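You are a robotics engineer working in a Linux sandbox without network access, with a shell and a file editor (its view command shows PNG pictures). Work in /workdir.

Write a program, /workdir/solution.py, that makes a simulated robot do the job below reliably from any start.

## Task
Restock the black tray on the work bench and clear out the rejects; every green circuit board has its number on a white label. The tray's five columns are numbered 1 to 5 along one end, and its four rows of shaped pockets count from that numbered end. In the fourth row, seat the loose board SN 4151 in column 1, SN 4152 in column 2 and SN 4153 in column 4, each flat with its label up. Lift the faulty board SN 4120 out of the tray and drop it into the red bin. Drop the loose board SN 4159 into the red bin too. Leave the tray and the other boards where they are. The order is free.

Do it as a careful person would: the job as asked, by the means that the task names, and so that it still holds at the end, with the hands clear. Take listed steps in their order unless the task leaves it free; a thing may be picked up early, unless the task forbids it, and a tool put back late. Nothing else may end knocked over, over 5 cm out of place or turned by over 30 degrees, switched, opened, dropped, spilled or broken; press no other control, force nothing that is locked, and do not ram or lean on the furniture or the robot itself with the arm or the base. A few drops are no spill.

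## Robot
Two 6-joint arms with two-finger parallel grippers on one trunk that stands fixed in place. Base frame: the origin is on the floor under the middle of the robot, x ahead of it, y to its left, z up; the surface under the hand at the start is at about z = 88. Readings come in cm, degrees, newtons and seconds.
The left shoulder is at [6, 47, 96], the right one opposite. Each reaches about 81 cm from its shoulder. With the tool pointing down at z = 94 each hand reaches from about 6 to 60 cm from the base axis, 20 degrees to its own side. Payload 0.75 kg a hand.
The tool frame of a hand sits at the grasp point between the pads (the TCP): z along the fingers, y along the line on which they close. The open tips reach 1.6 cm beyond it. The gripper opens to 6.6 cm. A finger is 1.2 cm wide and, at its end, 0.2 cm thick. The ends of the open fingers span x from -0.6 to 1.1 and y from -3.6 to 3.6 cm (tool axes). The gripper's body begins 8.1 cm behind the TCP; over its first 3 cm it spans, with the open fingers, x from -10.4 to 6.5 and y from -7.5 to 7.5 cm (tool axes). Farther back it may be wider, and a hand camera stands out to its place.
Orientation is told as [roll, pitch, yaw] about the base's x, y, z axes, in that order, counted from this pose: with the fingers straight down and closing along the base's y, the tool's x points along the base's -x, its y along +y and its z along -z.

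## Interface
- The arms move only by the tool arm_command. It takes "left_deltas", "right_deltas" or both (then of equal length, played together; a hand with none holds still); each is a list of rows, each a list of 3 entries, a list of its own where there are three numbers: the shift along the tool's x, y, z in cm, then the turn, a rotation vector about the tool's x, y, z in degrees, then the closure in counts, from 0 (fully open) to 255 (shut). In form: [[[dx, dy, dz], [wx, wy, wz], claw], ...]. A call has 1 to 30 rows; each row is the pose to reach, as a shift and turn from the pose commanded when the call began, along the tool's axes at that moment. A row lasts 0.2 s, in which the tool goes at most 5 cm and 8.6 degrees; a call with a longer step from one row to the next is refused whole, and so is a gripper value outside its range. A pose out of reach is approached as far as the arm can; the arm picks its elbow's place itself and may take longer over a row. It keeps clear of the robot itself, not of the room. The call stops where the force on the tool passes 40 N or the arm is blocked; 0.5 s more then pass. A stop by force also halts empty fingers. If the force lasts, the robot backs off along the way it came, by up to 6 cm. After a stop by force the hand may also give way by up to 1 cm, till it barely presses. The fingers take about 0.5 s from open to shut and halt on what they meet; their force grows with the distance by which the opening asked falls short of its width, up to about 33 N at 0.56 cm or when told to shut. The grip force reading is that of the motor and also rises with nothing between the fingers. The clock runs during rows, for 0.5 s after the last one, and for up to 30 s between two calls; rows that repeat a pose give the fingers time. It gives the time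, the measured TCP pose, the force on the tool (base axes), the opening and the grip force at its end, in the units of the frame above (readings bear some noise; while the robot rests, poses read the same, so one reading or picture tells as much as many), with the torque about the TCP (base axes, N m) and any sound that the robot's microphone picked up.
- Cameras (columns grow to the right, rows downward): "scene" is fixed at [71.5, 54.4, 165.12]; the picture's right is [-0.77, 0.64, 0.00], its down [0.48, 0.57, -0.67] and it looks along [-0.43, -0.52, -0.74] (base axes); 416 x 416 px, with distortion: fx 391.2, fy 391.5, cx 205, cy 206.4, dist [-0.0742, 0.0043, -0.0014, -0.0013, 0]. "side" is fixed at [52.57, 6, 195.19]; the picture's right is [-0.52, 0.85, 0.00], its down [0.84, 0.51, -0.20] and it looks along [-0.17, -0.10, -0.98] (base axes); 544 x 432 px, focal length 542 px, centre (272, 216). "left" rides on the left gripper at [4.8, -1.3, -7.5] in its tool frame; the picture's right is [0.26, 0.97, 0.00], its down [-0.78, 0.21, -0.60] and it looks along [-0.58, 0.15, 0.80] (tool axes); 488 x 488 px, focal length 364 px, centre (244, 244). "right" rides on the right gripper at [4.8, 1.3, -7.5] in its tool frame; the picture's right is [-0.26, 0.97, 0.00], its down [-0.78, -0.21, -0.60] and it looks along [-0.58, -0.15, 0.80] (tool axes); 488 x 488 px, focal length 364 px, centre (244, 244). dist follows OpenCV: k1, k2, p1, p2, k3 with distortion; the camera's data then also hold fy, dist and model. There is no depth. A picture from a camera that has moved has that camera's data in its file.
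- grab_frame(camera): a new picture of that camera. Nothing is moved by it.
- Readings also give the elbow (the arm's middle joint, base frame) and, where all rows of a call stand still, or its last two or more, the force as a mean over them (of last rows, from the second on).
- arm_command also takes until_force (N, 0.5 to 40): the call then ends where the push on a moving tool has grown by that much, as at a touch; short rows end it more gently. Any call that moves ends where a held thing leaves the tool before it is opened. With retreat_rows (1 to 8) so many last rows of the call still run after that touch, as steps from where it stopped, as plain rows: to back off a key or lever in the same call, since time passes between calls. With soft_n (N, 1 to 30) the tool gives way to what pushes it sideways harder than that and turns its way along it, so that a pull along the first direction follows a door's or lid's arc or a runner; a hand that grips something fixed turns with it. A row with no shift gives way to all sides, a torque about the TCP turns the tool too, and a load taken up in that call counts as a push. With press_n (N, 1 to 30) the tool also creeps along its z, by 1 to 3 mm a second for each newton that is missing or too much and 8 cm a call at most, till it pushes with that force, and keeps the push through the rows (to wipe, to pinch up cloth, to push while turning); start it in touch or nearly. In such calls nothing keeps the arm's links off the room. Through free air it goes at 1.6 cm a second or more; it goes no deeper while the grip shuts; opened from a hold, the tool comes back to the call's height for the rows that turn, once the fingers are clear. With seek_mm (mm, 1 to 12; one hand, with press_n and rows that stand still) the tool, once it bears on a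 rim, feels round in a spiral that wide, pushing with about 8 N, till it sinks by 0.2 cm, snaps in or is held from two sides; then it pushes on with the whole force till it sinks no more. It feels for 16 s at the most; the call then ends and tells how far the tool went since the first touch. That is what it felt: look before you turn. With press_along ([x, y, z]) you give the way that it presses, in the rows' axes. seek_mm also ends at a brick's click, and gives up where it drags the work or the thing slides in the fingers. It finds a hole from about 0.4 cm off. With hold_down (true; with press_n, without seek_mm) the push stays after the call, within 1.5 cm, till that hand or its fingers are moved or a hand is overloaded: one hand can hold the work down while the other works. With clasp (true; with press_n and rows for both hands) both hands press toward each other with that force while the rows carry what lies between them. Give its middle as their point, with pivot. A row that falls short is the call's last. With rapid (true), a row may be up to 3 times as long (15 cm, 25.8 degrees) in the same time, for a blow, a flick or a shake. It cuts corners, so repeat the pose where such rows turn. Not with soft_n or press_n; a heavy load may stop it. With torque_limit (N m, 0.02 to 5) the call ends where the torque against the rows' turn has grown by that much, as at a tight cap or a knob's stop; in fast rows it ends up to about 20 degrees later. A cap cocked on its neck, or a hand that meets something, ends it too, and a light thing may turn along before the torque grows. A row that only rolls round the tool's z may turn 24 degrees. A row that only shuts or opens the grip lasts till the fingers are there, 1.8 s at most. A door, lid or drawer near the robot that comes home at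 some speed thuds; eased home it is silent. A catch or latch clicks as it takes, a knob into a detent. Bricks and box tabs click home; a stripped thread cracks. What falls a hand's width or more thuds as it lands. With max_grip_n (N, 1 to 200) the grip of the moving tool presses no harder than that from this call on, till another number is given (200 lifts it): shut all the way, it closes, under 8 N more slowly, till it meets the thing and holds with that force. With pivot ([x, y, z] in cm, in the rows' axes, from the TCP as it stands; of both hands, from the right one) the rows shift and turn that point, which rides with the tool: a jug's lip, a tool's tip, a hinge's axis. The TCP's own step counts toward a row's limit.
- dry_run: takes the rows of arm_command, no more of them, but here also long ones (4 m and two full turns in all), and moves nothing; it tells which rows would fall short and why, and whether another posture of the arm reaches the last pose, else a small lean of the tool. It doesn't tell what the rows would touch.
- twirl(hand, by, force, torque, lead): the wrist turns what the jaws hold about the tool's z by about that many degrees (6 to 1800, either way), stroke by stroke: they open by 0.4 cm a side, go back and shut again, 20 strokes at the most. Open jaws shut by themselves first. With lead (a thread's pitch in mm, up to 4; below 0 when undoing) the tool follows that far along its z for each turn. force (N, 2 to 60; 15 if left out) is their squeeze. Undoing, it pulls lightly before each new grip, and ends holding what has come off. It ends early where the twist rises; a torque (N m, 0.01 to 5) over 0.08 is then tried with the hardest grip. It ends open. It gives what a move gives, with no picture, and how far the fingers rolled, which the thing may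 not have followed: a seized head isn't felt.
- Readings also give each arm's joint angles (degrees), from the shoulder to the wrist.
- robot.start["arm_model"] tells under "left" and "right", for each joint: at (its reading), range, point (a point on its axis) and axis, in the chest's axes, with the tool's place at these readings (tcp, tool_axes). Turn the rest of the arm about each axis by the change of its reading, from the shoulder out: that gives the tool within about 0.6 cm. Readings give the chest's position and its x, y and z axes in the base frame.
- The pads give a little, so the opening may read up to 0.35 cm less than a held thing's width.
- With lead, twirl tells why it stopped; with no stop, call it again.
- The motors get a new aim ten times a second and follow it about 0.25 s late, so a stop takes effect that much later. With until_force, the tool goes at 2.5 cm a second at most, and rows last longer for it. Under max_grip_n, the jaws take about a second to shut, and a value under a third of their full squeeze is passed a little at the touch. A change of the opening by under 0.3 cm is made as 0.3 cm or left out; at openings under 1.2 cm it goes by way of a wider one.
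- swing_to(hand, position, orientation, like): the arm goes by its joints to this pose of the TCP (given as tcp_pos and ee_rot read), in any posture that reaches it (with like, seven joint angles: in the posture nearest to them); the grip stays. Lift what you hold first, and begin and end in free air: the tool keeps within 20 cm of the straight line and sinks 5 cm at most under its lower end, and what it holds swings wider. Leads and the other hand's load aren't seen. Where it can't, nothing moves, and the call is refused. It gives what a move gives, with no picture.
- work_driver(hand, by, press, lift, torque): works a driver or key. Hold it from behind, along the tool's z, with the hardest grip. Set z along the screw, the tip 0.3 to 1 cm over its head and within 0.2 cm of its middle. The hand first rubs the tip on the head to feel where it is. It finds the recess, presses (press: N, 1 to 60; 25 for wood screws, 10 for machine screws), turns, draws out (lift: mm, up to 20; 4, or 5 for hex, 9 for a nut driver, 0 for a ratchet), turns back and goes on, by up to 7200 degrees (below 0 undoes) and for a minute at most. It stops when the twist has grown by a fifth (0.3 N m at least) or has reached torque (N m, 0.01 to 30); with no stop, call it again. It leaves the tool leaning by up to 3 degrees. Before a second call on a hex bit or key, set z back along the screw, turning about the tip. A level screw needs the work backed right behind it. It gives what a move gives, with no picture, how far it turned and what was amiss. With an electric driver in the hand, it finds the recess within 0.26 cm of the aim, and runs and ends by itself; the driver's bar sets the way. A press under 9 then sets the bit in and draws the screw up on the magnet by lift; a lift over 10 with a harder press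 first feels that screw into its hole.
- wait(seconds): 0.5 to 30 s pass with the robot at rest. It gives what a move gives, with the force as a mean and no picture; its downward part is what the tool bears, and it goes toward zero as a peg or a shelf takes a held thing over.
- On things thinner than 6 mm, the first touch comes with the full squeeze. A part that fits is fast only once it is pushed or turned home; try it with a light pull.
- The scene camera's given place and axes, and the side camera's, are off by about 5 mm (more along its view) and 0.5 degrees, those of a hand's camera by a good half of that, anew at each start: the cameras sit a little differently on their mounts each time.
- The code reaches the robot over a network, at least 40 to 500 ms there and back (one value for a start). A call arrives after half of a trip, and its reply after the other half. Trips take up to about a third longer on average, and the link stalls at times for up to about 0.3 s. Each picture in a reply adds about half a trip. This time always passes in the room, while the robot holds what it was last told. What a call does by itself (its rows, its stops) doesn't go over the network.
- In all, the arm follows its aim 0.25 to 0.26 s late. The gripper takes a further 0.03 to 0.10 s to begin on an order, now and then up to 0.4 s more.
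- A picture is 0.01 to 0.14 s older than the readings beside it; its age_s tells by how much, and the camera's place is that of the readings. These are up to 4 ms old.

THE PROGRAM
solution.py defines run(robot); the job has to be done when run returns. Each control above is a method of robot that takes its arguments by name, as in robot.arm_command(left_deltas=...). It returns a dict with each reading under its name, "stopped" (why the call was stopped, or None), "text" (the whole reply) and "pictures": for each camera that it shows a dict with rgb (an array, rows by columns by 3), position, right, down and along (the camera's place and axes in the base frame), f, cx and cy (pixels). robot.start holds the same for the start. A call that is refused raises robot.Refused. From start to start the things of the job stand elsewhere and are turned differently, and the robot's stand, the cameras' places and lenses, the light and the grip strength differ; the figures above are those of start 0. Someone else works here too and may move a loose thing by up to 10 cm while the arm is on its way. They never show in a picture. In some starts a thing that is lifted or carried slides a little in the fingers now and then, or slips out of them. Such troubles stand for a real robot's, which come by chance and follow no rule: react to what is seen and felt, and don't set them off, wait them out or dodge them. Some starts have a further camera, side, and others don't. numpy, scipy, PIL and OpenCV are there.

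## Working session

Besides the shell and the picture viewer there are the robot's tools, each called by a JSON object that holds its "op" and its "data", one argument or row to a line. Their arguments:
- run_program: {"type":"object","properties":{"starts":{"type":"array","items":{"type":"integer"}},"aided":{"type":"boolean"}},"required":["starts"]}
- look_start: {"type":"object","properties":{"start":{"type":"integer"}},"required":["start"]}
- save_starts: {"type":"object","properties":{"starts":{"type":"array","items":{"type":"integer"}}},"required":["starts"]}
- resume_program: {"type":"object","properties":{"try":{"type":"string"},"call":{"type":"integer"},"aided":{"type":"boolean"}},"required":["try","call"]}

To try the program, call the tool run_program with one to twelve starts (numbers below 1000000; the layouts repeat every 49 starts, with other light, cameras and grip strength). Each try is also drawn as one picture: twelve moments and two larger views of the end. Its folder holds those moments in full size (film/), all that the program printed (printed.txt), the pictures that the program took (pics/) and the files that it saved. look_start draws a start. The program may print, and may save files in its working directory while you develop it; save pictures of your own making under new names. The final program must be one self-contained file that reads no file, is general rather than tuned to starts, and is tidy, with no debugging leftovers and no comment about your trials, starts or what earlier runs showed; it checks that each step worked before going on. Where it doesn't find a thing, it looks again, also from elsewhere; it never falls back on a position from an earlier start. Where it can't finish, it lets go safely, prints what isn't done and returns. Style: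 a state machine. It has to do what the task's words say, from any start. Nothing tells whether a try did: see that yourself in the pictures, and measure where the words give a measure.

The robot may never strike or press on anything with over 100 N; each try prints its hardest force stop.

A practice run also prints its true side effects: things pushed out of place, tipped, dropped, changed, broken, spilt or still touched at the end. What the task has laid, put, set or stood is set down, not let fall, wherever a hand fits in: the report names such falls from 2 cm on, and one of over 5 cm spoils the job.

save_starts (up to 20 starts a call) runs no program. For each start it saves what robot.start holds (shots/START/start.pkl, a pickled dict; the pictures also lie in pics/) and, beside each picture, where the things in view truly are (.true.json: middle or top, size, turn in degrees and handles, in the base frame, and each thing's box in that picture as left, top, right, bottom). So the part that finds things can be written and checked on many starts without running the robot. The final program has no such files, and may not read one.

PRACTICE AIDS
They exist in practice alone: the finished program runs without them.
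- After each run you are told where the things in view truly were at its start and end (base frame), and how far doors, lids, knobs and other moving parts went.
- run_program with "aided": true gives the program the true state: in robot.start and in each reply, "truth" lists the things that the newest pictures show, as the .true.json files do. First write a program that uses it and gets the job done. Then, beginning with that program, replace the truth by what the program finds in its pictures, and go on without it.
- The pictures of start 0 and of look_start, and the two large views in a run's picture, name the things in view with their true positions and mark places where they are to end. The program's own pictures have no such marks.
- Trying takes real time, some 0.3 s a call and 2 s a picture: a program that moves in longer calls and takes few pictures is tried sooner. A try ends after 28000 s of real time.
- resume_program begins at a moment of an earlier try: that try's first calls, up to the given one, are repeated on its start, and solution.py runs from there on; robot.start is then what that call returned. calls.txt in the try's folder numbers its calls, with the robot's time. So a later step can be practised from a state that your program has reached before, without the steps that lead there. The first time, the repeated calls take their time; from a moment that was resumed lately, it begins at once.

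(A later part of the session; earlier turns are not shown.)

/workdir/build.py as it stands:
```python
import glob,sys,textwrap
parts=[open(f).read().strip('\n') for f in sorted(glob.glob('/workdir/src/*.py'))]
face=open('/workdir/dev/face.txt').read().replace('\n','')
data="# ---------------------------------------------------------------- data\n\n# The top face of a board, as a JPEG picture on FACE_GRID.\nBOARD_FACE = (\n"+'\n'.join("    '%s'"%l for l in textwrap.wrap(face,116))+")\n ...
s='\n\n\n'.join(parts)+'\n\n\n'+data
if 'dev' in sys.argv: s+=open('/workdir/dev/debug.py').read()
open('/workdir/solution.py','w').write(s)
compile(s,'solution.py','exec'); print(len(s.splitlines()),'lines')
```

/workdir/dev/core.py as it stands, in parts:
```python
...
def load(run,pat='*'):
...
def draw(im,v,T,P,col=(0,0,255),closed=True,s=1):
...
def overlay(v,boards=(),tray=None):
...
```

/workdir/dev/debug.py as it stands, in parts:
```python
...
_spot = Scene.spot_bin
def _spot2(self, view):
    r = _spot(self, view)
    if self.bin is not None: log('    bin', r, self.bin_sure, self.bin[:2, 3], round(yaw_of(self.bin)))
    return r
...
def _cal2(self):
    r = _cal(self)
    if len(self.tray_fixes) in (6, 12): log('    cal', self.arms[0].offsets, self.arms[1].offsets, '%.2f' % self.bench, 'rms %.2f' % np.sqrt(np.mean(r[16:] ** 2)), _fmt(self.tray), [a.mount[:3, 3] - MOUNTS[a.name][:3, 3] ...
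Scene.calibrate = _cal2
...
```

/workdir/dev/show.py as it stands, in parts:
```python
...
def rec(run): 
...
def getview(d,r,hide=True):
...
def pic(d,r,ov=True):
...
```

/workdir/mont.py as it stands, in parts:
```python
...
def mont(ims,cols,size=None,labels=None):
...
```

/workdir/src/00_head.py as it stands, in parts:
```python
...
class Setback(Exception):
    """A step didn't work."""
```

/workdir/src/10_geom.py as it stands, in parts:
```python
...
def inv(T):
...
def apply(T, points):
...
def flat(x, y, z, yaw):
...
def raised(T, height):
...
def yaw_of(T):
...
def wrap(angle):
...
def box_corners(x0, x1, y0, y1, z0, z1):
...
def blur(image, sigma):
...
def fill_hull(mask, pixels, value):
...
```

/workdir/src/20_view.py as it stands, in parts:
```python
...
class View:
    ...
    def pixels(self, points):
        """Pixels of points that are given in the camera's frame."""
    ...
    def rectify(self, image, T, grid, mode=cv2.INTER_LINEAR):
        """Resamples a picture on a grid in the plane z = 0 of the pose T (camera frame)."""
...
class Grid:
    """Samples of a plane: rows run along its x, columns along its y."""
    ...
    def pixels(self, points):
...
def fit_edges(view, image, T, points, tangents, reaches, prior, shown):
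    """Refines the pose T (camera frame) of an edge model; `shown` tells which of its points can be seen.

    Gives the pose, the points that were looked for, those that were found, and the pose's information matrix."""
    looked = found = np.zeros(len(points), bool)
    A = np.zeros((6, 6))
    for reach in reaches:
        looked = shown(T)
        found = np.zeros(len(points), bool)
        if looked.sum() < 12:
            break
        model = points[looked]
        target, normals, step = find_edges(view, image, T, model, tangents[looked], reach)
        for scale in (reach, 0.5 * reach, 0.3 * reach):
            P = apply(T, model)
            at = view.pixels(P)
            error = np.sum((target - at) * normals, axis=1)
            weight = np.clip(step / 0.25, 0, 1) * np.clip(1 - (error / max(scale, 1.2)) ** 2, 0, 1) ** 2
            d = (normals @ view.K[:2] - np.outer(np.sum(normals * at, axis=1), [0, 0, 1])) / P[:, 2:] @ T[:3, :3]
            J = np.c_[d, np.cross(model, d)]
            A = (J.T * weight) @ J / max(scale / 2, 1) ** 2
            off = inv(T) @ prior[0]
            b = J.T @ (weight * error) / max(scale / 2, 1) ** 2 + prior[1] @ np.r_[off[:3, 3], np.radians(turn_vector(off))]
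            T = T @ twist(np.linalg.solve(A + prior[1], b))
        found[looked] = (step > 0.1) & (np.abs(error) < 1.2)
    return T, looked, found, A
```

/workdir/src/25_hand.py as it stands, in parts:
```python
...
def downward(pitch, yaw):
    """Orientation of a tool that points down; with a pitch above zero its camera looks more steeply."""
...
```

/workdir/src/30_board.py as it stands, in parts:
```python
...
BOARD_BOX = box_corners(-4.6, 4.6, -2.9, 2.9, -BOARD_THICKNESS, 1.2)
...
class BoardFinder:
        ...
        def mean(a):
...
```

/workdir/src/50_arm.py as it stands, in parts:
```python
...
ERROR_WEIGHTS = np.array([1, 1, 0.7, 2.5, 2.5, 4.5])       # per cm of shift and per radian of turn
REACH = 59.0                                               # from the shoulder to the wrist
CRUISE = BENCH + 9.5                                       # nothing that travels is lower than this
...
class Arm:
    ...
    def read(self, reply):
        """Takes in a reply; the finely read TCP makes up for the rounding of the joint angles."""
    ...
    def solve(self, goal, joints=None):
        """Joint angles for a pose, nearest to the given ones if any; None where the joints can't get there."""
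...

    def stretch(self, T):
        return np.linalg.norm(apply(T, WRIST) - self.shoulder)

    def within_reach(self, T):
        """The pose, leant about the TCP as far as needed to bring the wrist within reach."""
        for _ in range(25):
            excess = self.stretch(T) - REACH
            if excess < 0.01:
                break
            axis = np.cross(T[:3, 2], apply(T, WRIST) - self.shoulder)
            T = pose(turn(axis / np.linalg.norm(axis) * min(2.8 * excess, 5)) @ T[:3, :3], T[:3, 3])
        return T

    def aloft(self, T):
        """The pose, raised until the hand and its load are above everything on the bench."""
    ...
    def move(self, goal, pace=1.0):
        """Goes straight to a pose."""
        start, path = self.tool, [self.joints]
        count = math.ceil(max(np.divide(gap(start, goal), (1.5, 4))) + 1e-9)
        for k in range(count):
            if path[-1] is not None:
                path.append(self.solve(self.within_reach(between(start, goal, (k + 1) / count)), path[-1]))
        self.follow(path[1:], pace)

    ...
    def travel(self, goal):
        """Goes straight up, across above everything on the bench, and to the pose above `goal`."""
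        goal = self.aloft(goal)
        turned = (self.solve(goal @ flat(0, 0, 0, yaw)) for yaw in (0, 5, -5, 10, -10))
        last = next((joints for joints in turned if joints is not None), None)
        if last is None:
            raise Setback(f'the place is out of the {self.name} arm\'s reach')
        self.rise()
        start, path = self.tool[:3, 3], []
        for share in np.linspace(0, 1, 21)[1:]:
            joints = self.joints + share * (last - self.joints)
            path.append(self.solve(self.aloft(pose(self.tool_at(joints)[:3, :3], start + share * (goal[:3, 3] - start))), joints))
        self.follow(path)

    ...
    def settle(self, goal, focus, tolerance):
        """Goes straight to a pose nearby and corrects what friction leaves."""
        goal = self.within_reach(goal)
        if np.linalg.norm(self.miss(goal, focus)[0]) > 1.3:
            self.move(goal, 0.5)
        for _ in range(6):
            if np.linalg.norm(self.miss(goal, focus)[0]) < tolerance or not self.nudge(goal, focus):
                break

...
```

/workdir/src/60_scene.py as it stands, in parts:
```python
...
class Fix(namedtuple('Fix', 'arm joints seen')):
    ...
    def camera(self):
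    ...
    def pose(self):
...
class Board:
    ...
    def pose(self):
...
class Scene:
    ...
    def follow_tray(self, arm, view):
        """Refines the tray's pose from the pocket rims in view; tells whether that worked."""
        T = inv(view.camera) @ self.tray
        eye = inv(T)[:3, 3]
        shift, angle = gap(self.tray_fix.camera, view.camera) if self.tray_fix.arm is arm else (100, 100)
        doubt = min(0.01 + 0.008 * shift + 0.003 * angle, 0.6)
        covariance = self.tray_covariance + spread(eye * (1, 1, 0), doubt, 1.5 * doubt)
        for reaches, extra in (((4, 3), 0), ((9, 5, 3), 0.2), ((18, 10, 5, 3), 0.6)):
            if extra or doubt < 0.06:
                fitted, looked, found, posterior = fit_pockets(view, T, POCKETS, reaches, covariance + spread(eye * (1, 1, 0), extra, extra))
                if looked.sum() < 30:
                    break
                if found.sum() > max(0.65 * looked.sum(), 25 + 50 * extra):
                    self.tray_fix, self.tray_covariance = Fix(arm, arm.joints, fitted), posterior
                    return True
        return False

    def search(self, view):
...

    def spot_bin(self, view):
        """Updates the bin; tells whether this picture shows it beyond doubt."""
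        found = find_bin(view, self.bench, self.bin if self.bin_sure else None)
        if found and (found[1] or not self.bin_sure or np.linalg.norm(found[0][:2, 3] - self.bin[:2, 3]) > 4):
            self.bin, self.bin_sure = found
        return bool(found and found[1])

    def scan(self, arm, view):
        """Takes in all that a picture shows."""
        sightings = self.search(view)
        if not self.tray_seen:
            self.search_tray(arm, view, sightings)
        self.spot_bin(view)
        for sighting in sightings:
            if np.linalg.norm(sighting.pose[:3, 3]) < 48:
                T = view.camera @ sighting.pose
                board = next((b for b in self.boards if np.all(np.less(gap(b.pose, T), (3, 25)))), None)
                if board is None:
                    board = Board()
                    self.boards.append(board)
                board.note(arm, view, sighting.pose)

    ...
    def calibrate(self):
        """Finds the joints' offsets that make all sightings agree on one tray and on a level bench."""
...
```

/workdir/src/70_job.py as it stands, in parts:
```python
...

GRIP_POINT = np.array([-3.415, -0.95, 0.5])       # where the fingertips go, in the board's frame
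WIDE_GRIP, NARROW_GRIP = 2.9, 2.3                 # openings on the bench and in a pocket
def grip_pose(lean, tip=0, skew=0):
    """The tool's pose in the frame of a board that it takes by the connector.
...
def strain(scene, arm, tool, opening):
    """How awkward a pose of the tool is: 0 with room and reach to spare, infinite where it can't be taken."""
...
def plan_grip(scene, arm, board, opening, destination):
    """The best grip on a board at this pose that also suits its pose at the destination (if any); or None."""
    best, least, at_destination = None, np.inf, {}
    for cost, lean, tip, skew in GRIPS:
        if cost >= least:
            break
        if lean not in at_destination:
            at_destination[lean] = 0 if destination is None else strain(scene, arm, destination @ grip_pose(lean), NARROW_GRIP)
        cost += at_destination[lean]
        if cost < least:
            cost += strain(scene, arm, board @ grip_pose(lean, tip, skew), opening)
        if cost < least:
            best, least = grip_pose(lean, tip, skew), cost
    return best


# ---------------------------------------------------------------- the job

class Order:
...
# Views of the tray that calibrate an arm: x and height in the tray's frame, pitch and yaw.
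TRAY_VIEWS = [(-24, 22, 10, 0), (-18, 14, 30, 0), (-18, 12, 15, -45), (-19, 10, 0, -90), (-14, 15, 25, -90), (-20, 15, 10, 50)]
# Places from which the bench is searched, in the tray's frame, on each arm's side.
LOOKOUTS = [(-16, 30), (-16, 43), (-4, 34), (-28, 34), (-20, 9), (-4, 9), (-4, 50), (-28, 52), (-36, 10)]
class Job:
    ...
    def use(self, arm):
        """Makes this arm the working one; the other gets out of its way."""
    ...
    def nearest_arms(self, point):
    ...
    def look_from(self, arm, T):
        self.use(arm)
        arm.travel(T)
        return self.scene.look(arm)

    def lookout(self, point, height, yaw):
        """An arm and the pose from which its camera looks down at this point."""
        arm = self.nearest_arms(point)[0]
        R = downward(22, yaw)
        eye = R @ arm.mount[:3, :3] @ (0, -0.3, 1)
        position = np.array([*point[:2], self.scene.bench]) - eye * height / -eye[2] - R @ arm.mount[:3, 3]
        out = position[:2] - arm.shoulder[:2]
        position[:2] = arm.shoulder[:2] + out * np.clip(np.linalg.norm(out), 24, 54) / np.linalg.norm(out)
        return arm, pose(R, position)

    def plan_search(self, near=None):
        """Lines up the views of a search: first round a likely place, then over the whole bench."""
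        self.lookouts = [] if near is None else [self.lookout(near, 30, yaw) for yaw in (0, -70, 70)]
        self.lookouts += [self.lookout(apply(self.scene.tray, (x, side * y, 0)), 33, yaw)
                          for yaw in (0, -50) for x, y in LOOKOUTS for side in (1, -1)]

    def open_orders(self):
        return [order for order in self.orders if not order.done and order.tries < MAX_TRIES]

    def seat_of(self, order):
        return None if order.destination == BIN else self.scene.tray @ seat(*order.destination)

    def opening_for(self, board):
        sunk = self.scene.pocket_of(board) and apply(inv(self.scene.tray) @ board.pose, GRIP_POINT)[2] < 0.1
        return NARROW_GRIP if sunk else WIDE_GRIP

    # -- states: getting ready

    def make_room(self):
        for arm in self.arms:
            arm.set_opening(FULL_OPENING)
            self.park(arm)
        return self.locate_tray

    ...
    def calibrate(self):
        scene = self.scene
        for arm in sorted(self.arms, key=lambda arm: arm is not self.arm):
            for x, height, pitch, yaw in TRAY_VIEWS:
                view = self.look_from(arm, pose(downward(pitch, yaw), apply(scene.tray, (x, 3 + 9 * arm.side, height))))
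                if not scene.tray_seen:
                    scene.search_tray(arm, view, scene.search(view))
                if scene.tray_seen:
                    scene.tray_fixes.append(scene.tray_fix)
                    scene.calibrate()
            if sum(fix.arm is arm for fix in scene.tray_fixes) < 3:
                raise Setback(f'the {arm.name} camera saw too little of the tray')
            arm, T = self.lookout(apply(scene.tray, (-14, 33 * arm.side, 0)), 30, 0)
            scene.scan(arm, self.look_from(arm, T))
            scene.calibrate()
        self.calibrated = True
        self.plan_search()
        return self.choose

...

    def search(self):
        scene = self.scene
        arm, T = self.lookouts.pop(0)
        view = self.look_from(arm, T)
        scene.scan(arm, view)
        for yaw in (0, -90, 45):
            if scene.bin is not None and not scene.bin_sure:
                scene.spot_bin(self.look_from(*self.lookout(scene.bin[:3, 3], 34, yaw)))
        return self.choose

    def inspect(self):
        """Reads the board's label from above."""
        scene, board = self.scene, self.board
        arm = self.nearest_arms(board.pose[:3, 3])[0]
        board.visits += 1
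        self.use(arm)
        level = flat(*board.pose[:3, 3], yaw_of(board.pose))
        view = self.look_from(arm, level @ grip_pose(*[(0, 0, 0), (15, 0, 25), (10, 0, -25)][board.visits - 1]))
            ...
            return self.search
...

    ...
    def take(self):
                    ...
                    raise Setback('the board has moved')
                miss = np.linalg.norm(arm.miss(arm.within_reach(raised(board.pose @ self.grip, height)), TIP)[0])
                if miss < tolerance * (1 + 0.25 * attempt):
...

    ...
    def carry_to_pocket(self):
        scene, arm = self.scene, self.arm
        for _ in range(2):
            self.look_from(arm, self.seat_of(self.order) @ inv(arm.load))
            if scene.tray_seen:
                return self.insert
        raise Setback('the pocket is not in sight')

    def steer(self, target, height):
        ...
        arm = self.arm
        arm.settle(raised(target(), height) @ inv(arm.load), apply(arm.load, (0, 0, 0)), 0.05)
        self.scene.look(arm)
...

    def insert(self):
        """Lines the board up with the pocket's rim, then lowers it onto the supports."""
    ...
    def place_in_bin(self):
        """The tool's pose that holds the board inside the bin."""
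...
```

View /workdir/v/a.png

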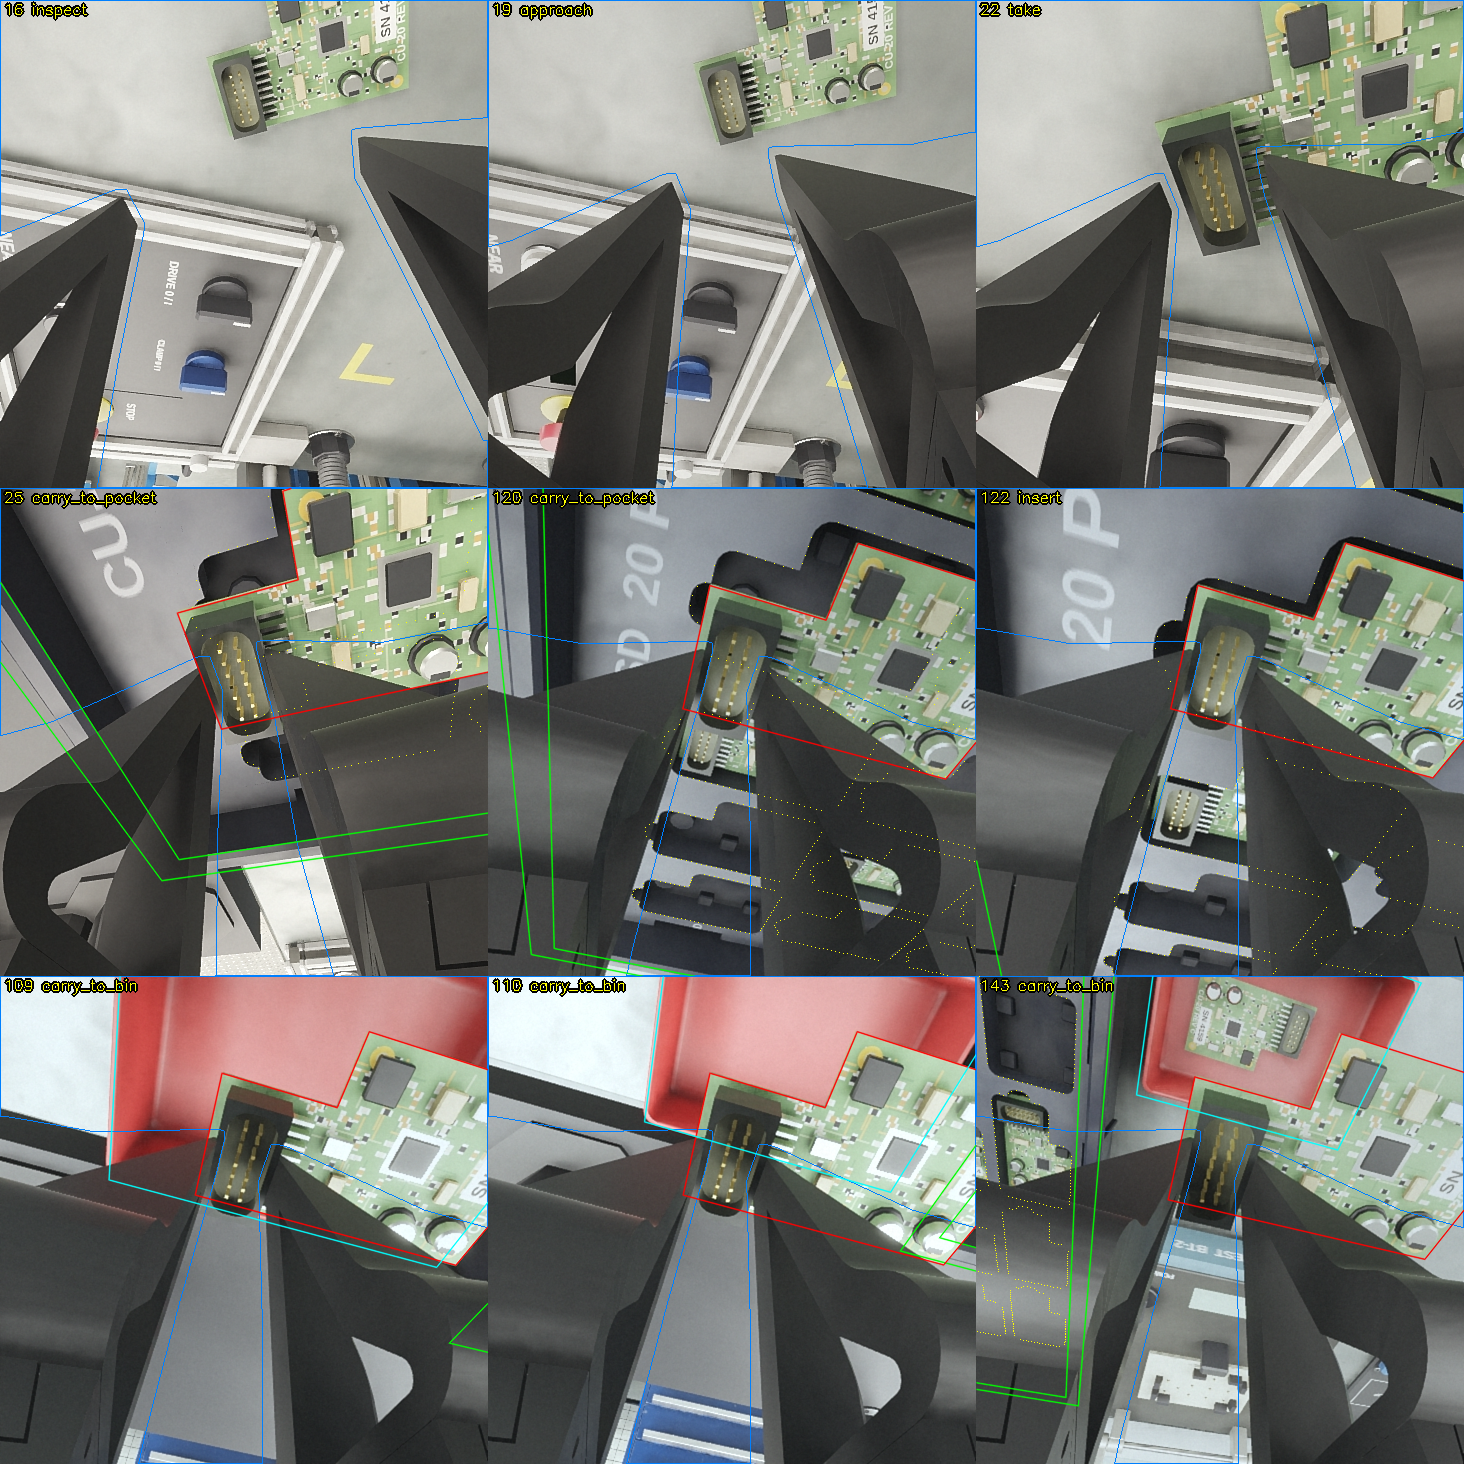

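```bash
cd /workdir; cat > dev/ed.py <<'E'
def sub(f,a,b,n=1):
    f='/workdir/'+f; s=open(f).read(); assert s.count(a)>=1,(f,a); assert n==0 or s.count(a)==n,(f,a,s.count(a)); open(f,'w').write(s.replace(a,b))
def between(f,a,b,new):
    f='/workdir/'+f; s=open(f).read(); i=s.index(a); j=s.index(b,i) if b else len(s); open(f,'w').write(s[:i]+new+s[j:])
E
cat > src/45_bin.py <<'E'
# ---------------------------------------------------------------- the bin
# Bin frame: origin in the middle of its foot, x along its long side.

BIN_SIZE, BIN_HEIGHT, BIN_WALL = (8.0, 5.75), 6.0, 0.6
BIN_BOX = box_corners(-BIN_SIZE[0], BIN_SIZE[0], -BIN_SIZE[1], BIN_SIZE[1], 0, BIN_HEIGHT)


def red_on_level(view, grid, z):
    """What a picture shows of a level plane, and which of that is red."""
    r, g, b = cv2.split(blur(view.rgb, 1))
    T = inv(view.camera) @ flat(0, 0, z, 0)
    seen = view.rectify(view.clear, T, grid, cv2.INTER_NEAREST) * (T[2, 0] * grid.x + T[2, 1] * grid.y + T[2, 3] > 3)
    return seen, seen * view.rectify((r - np.maximum(g, b) > 0.2 * (r + 30)).astype(np.uint8), T, grid, cv2.INTER_NEAREST)


def red_patch(views, z):
    """The middle of the largest red patch in these pictures, if it is large enough to be part of the bin."""
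    x, y = views[-1].camera[:2, 3]
    grid = Grid(x - 45, x + 45, y - 45, y + 45, 2)
    red = np.max([red_on_level(view, grid, z)[1] for view in views], axis=0)
    _, labels = cv2.connectedComponents(cv2.dilate(red, np.ones((7, 7), np.uint8)))
    patch = (labels == np.bincount(labels[red > 0], minlength=1).argmax()) & (red > 0)
    return (grid.x[patch].mean(), grid.y[patch].mean()) if patch.sum() > 30 * grid.per_cm ** 2 else None


def find_bin(views, bench):
    """The pose (base frame) of the red bin and whether the pictures leave no doubt about it; None without a bin."""
    rim = bench + BIN_HEIGHT
    middle = red_patch(views, rim)
    if middle is None:
        return None
    grid = Grid(middle[0] - 17, middle[0] + 17, middle[1] - 17, middle[1] + 17, 4)
    layers = [(view.camera[:3, 3], *red_on_level(view, grid, rim)) for view in views]

    def mismatch(place):
        """The area that is red outside the bin's outline, or not red just inside it."""
        P = apply(flat(place[0], place[1], bench, place[2]), BIN_BOX)
        count = 0
        for eye, seen, red in layers:
            outline = np.zeros_like(red)
            fill_hull(outline, grid.pixels(eye + (P - eye) * (eye[2] - rim) / (eye[2] - P[:, 2:])), 1)
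            border = outline - cv2.erode(outline, np.ones((13, 13), np.uint8))
            count += cv2.countNonZero(red & (1 - outline) | border & (seen - red))
        return count / grid.per_cm ** 2

    steps = np.vstack([np.zeros(3), np.diag([1, 1, 8]), -np.diag([1, 1, 8])])

    def climb(place):
        for size in (1, 0.5, 0.25, 0.12):
            for _ in range(10):
                step = min(size * steps, key=lambda step: mismatch(place + step))
                place = place + step
                if not step.any():
                    break
        return place

    places = [climb(np.array([*middle, yaw])) for yaw in range(0, 180, 30)]
    best = min(places, key=mismatch)
    rivals = [best + step for step in steps[1:]]
    rivals += [p for p in places if np.linalg.norm(p[:2] - best[:2]) > 1.2 or abs(wrap(2 * (p[2] - best[2]))) > 20]
    red_area = sum(red.sum() for _, _, red in layers) / grid.per_cm ** 2
    sure = mismatch(best) < 0.12 * red_area and min(map(mismatch, rivals)) > mismatch(best) + 3
    return flat(best[0], best[1], bench, best[2]), sure

E
cat > dev/t16.py <<'E'
from show import *
d,R=rec('006_start0')
def V(n):
    r=R[n]; v=getview(d,r)
    if r['load'] is not None:
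        fill_hull(v.clear,v.pixels(apply(inv(r['mount'])@r['load'],BOARD_BOX[[0,2,4,6]]*1.02)),0)
    return v
for ns in ([8],[109],[110],[111],[143],[109,110],[110,111],[109,110,111],[141,142,143],[8,111],[144]):
    t=time.time(); f=find_bin([V(n) for n in ns],88.19); print(ns,f and (f[0][:2,3],round(yaw_of(f[0])),f[1]),'%.2f'%(time.time()-t))
v=V(8); im=overlay(v); T=inv(v.camera)@find_bin([v],88.19)[0]
x,y=BIN_SIZE
for z in (0,6): draw(im,v,T,[(-x,-y,z),(-x,y,z),(x,y,z),(x,-y,z)],(0,255,0))
cv2.imwrite('v/a.png',mont([im,pic(d,R[144]),pic(d,R[112])],3))
E
python3 dev/t16.py
```

```text
[8] (array([29.22, 30.02]), 90, True) 0.06
[109] (array([32.46, 31.5 ]), -8, False) 0.04
[110] (array([29.75, 29.82]), 92, False) 0.04
[111] None 0.01
[143] (array([28.34, 29.93]), 94, False) 0.04
[109, 110] (array([29.85, 29.81]), 92, False) 0.08
[110, 111] (array([30.1 , 29.95]), 93, False) 0.08
[109, 110, 111] (array([29.93, 29.99]), 93, True) 0.11
[141, 142, 143] (array([28.33, 30.01]), 94, True) 0.10
[8, 111] (array([29.33, 29.93]), 90, True) 0.08
[144] (array([28.77, 30.34]), 89, False) 0.04
```

View /workdir/v/a.png

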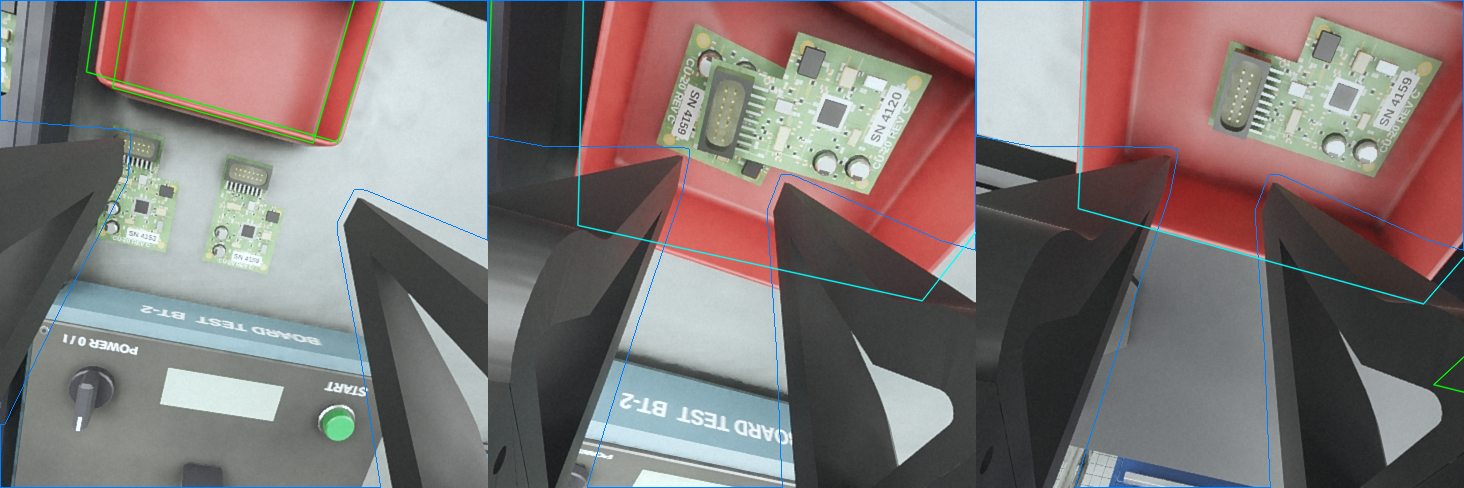

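```bash
cd /workdir; python3 - <<'E'
import sys; sys.path.insert(0,'dev')
from ed import *
sub('src/45_bin.py','def find_bin(views, bench):\n    """The pose (base frame) of the red bin and whether the pictures leave no doubt about it; None without a bin."""',
 'def find_bin(views, bench, expected=None):\n    """The pose (base frame) of the red bin and whether the pictures leave no doubt about it; None without a bin.\n\n    An expected pose is kept if the pictures agree with it."""')
between('src/45_bin.py',"    rivals = [best + step",None,'''    red_area = sum(red.sum() for _, _, red in layers) / grid.per_cm ** 2
    if expected is not None and mismatch((*expected[:2, 3], yaw_of(expected))) < min(mismatch(best) + 6, 0.15 * red_area):
        return expected, True
    rivals = [best + step for step in steps[1:]]
    rivals += [p for p in places if np.linalg.norm(p[:2] - best[:2]) > 1.2 or abs(wrap(2 * (p[2] - best[2]))) > 20]
    sure = mismatch(best) < 0.12 * red_area and min(map(mismatch, rivals)) > mismatch(best) + 4
    return flat(best[0], best[1], bench, best[2]), sure
''')
between('src/60_scene.py',"    def spot_bin","    def scan",'''    def spot_bin(self, views):
        """Updates the bin; tells whether these pictures show it beyond doubt."""
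        found = find_bin(views, self.bench, self.bin if self.bin_sure else None)
        if found:
            self.bin, self.bin_sure = found
        return bool(found) and self.bin_sure

''')
sub('src/60_scene.py',"        self.spot_bin(view)\n","        if not self.bin_sure:\n            self.spot_bin([view])\n")
sub('src/60_scene.py',"if looked.sum() < 30:","if looked.sum() < 12:")
sub('src/60_scene.py',"max(0.65 * looked.sum(), 25 + 50 * extra)","max(0.65 * looked.sum(), 10 + 100 * extra)")
J='src/70_job.py'
between(J,"    def lookout(self","    def open_orders",'''    def plan_search(self, near=None):
        """Lines up the views of a search: first round a likely place, then over the whole bench."""
        self.lookouts = [] if near is None else [(near, yaw) for yaw in (0, -70, 70)]
        self.lookouts += [(apply(self.scene.tray, (x, side * y, 0)), yaw)
                          for yaw in (0, -50) for x, y in LOOKOUTS for side in (1, -1)]

    def survey(self, point, yaw):
        """Looks down at this point from high up, with the nearer arm, and takes in all that is there."""
        arm = self.nearest_arms(point)[0]
        self.scene.scan(arm, self.look_from(arm, viewpoint(arm, point, self.scene.bench + 33, yaw, ABOVE_FINGERS)))

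    def measure_bin(self, arm, yaw):
        """Looks at the bin from more and more sides until its pose is certain."""
        scene, views = self.scene, []
        for offset, height in ((0, 27), (90, 31), (-90, 31), (45, 35)):
            point = scene.bin[:3, 3] + (0, 0, BIN_HEIGHT)
            ray = ABOVE_FINGERS if arm.load is None else BESIDE_LOAD
            views.append(self.look_from(arm, viewpoint(arm, point, scene.bench + height, yaw + offset, ray)))
            if scene.spot_bin(views):
                return True
        return False

''')
sub(J,'''# ---------------------------------------------------------------- the job
''','''# ---------------------------------------------------------------- views

# Rays of a hand's camera that pass the fingers, and that also pass a held board.
ABOVE_FINGERS, BESIDE_LOAD = (0, -0.38, 1), (-0.3, -0.45, 1)


def viewpoint(arm, point, z, yaw, ray):
    """A pose of the tool whose camera, at the height z, has the point on this ray; or as near to that as can be."""
    for pitch in (20, 10, 0):
        R = downward(pitch, yaw)
        for _ in range(4):
            sight = R @ arm.mount[:3, :3] @ ray
            position = point + sight * (z - point[2]) / min(sight[2], -0.5) - R @ arm.mount[:3, 3]
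            out = (position - arm.shoulder) * (1, 1, 0)
            position += out * (np.clip(np.linalg.norm(out), 22, 62) / np.linalg.norm(out) - 1)
            T = arm.aloft(pose(R, position))
            R = T[:3, :3]
        if arm.solve_about(T) is not None:
            break
    return T


# ---------------------------------------------------------------- the job
''')
sub('src/50_arm.py','''        turned = (self.solve(goal @ flat(0, 0, 0, yaw)) for yaw in (0, 5, -5, 10, -10))
        last = next((joints for joints in turned if joints is not None), None)
''','''        last = self.solve_about(goal)
''')
sub('src/50_arm.py','''    def stretch(self''','''    def solve_about(self, goal):
        """Like solve, but with a small turn about the fingers where the last joint is at its end."""
        solutions = (self.solve(goal @ flat(0, 0, 0, yaw)) for yaw in (0, 5, -5, 10, -10))
        return next((joints for joints in solutions if joints is not None), None)

    def stretch(self''')
sub('src/50_arm.py','''    def within_reach(self, T):''','''    def within_reach(self, T, reach=REACH):''')
sub('src/50_arm.py','self.stretch(T) - REACH','self.stretch(T) - reach')
sub('src/50_arm.py','path.append(self.solve(self.within_reach(between(start, goal, (k + 1) / count)), path[-1]))','path.append(self.solve(self.within_reach(between(start, goal, (k + 1) / count), FULL_REACH), path[-1]))')
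sub('src/50_arm.py','        goal = self.within_reach(goal)\n','        goal = self.within_reach(goal, FULL_REACH)\n')
sub('src/50_arm.py','REACH = 59.0                                               # from the shoulder to the wrist','REACH, FULL_REACH = 58.8, 60.0                             # from the shoulder to the wrist: as planned, and at most')
sub(J,'arm.within_reach(raised(board.pose @ self.grip, height))','arm.within_reach(raised(board.pose @ self.grip, height), FULL_REACH)')
sub(J,'TRAY_VIEWS = [(-24, 22, 10, 0), (-18, 14, 30, 0), (-18, 12, 15, -45), (-19, 10, 0, -90), (-14, 15, 25, -90), (-20, 15, 10, 50)]',
 'TRAY_VIEWS = [(-18, 14, 28, 0), (-18, 12, 15, -45), (-19, 10, 0, -90), (-14, 16, 22, -80), (-22, 20, 12, 15)]')
sub(J,'''            arm, T = self.lookout(apply(scene.tray, (-14, 33 * arm.side, 0)), 30, 0)
            scene.scan(arm, self.look_from(arm, T))
            scene.calibrate()
''','''            scene.scan(arm, view)
            self.survey(apply(scene.tray, (-14, 33 * arm.side, 0)), 0)
''')
between(J,"    def search(self):","    def inspect",'''    def search(self):
        scene = self.scene
        if scene.bin is not None and not scene.bin_sure:
            if not self.measure_bin(self.nearest_arms(scene.bin[:3, 3])[0], 0):
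                scene.bin = None
        else:
            self.survey(*self.lookouts.pop(0))
        return self.choose

''')
sub(J,'''        self.use(arm)
        level = flat(*board.pose[:3, 3], yaw_of(board.pose))
        view = self.look_from(arm, level @ grip_pose(*[(0, 0, 0), (15, 0, 25), (10, 0, -25)][board.visits - 1]))
''','''        yaw = yaw_of(board.pose) - 90 + (0, 30, -30)[board.visits - 1]
        view = self.look_from(arm, viewpoint(arm, board.pose[:3, 3], CRUISE + 10.3, yaw, ABOVE_FINGERS))
''')
sub(J,'''        for _ in range(2):
            self.look_from(arm, self.seat_of(self.order) @ inv(arm.load))
            if scene.tray_seen:
                return self.insert
''','''        for height in (12, 16):
            target = self.seat_of(self.order)
            self.look_from(arm, viewpoint(arm, target[:3, 3], CRUISE + height, yaw_of(target) - 90, BESIDE_LOAD))
            if scene.tray_seen:
                arm.travel(self.seat_of(self.order) @ inv(arm.load))
                return self.insert
''')
sub(J,'''        scene, arm = self.scene, self.arm
        for height in (0, 14, 20):
            if scene.spot_bin(self.look_from(arm, raised(self.place_in_bin(), height))):
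                return self.drop
        raise Setback('the bin is not in sight')
''','''        if not self.measure_bin(self.arm, yaw_of(self.place_in_bin()) + 180):
            raise Setback('the bin is not in sight')
        return self.drop
''')
sub(J,"apply(arm.load, (0, 0, 0)), 0.05)","arm.load[:3, 3], 0.07 if height < 2 else 0.3)")
sub(J,"-0.95, 0.5])","-0.95, 0.45])")
sub(J,"if lean not in at_destination:\n            at_destination[lean] = 0 if destination is None else strain(scene, arm, destination @ grip_pose(lean), NARROW_GRIP)\n        cost += at_destination[lean]",
"if destination is not None and (lean, tip) not in at_destination:\n            at_destination[lean, tip] = strain(scene, arm, destination @ grip_pose(lean, 0.45 * tip), NARROW_GRIP)\n        cost += at_destination.get((lean, tip), 0)")
sub('dev/debug.py',"in (6, 12)","in (5, 10)")
sub('dev/debug.py',"_spot2(self, view)","_spot2(self, view)")
E
python3 build.py dev
```

```text
1607 lines
```

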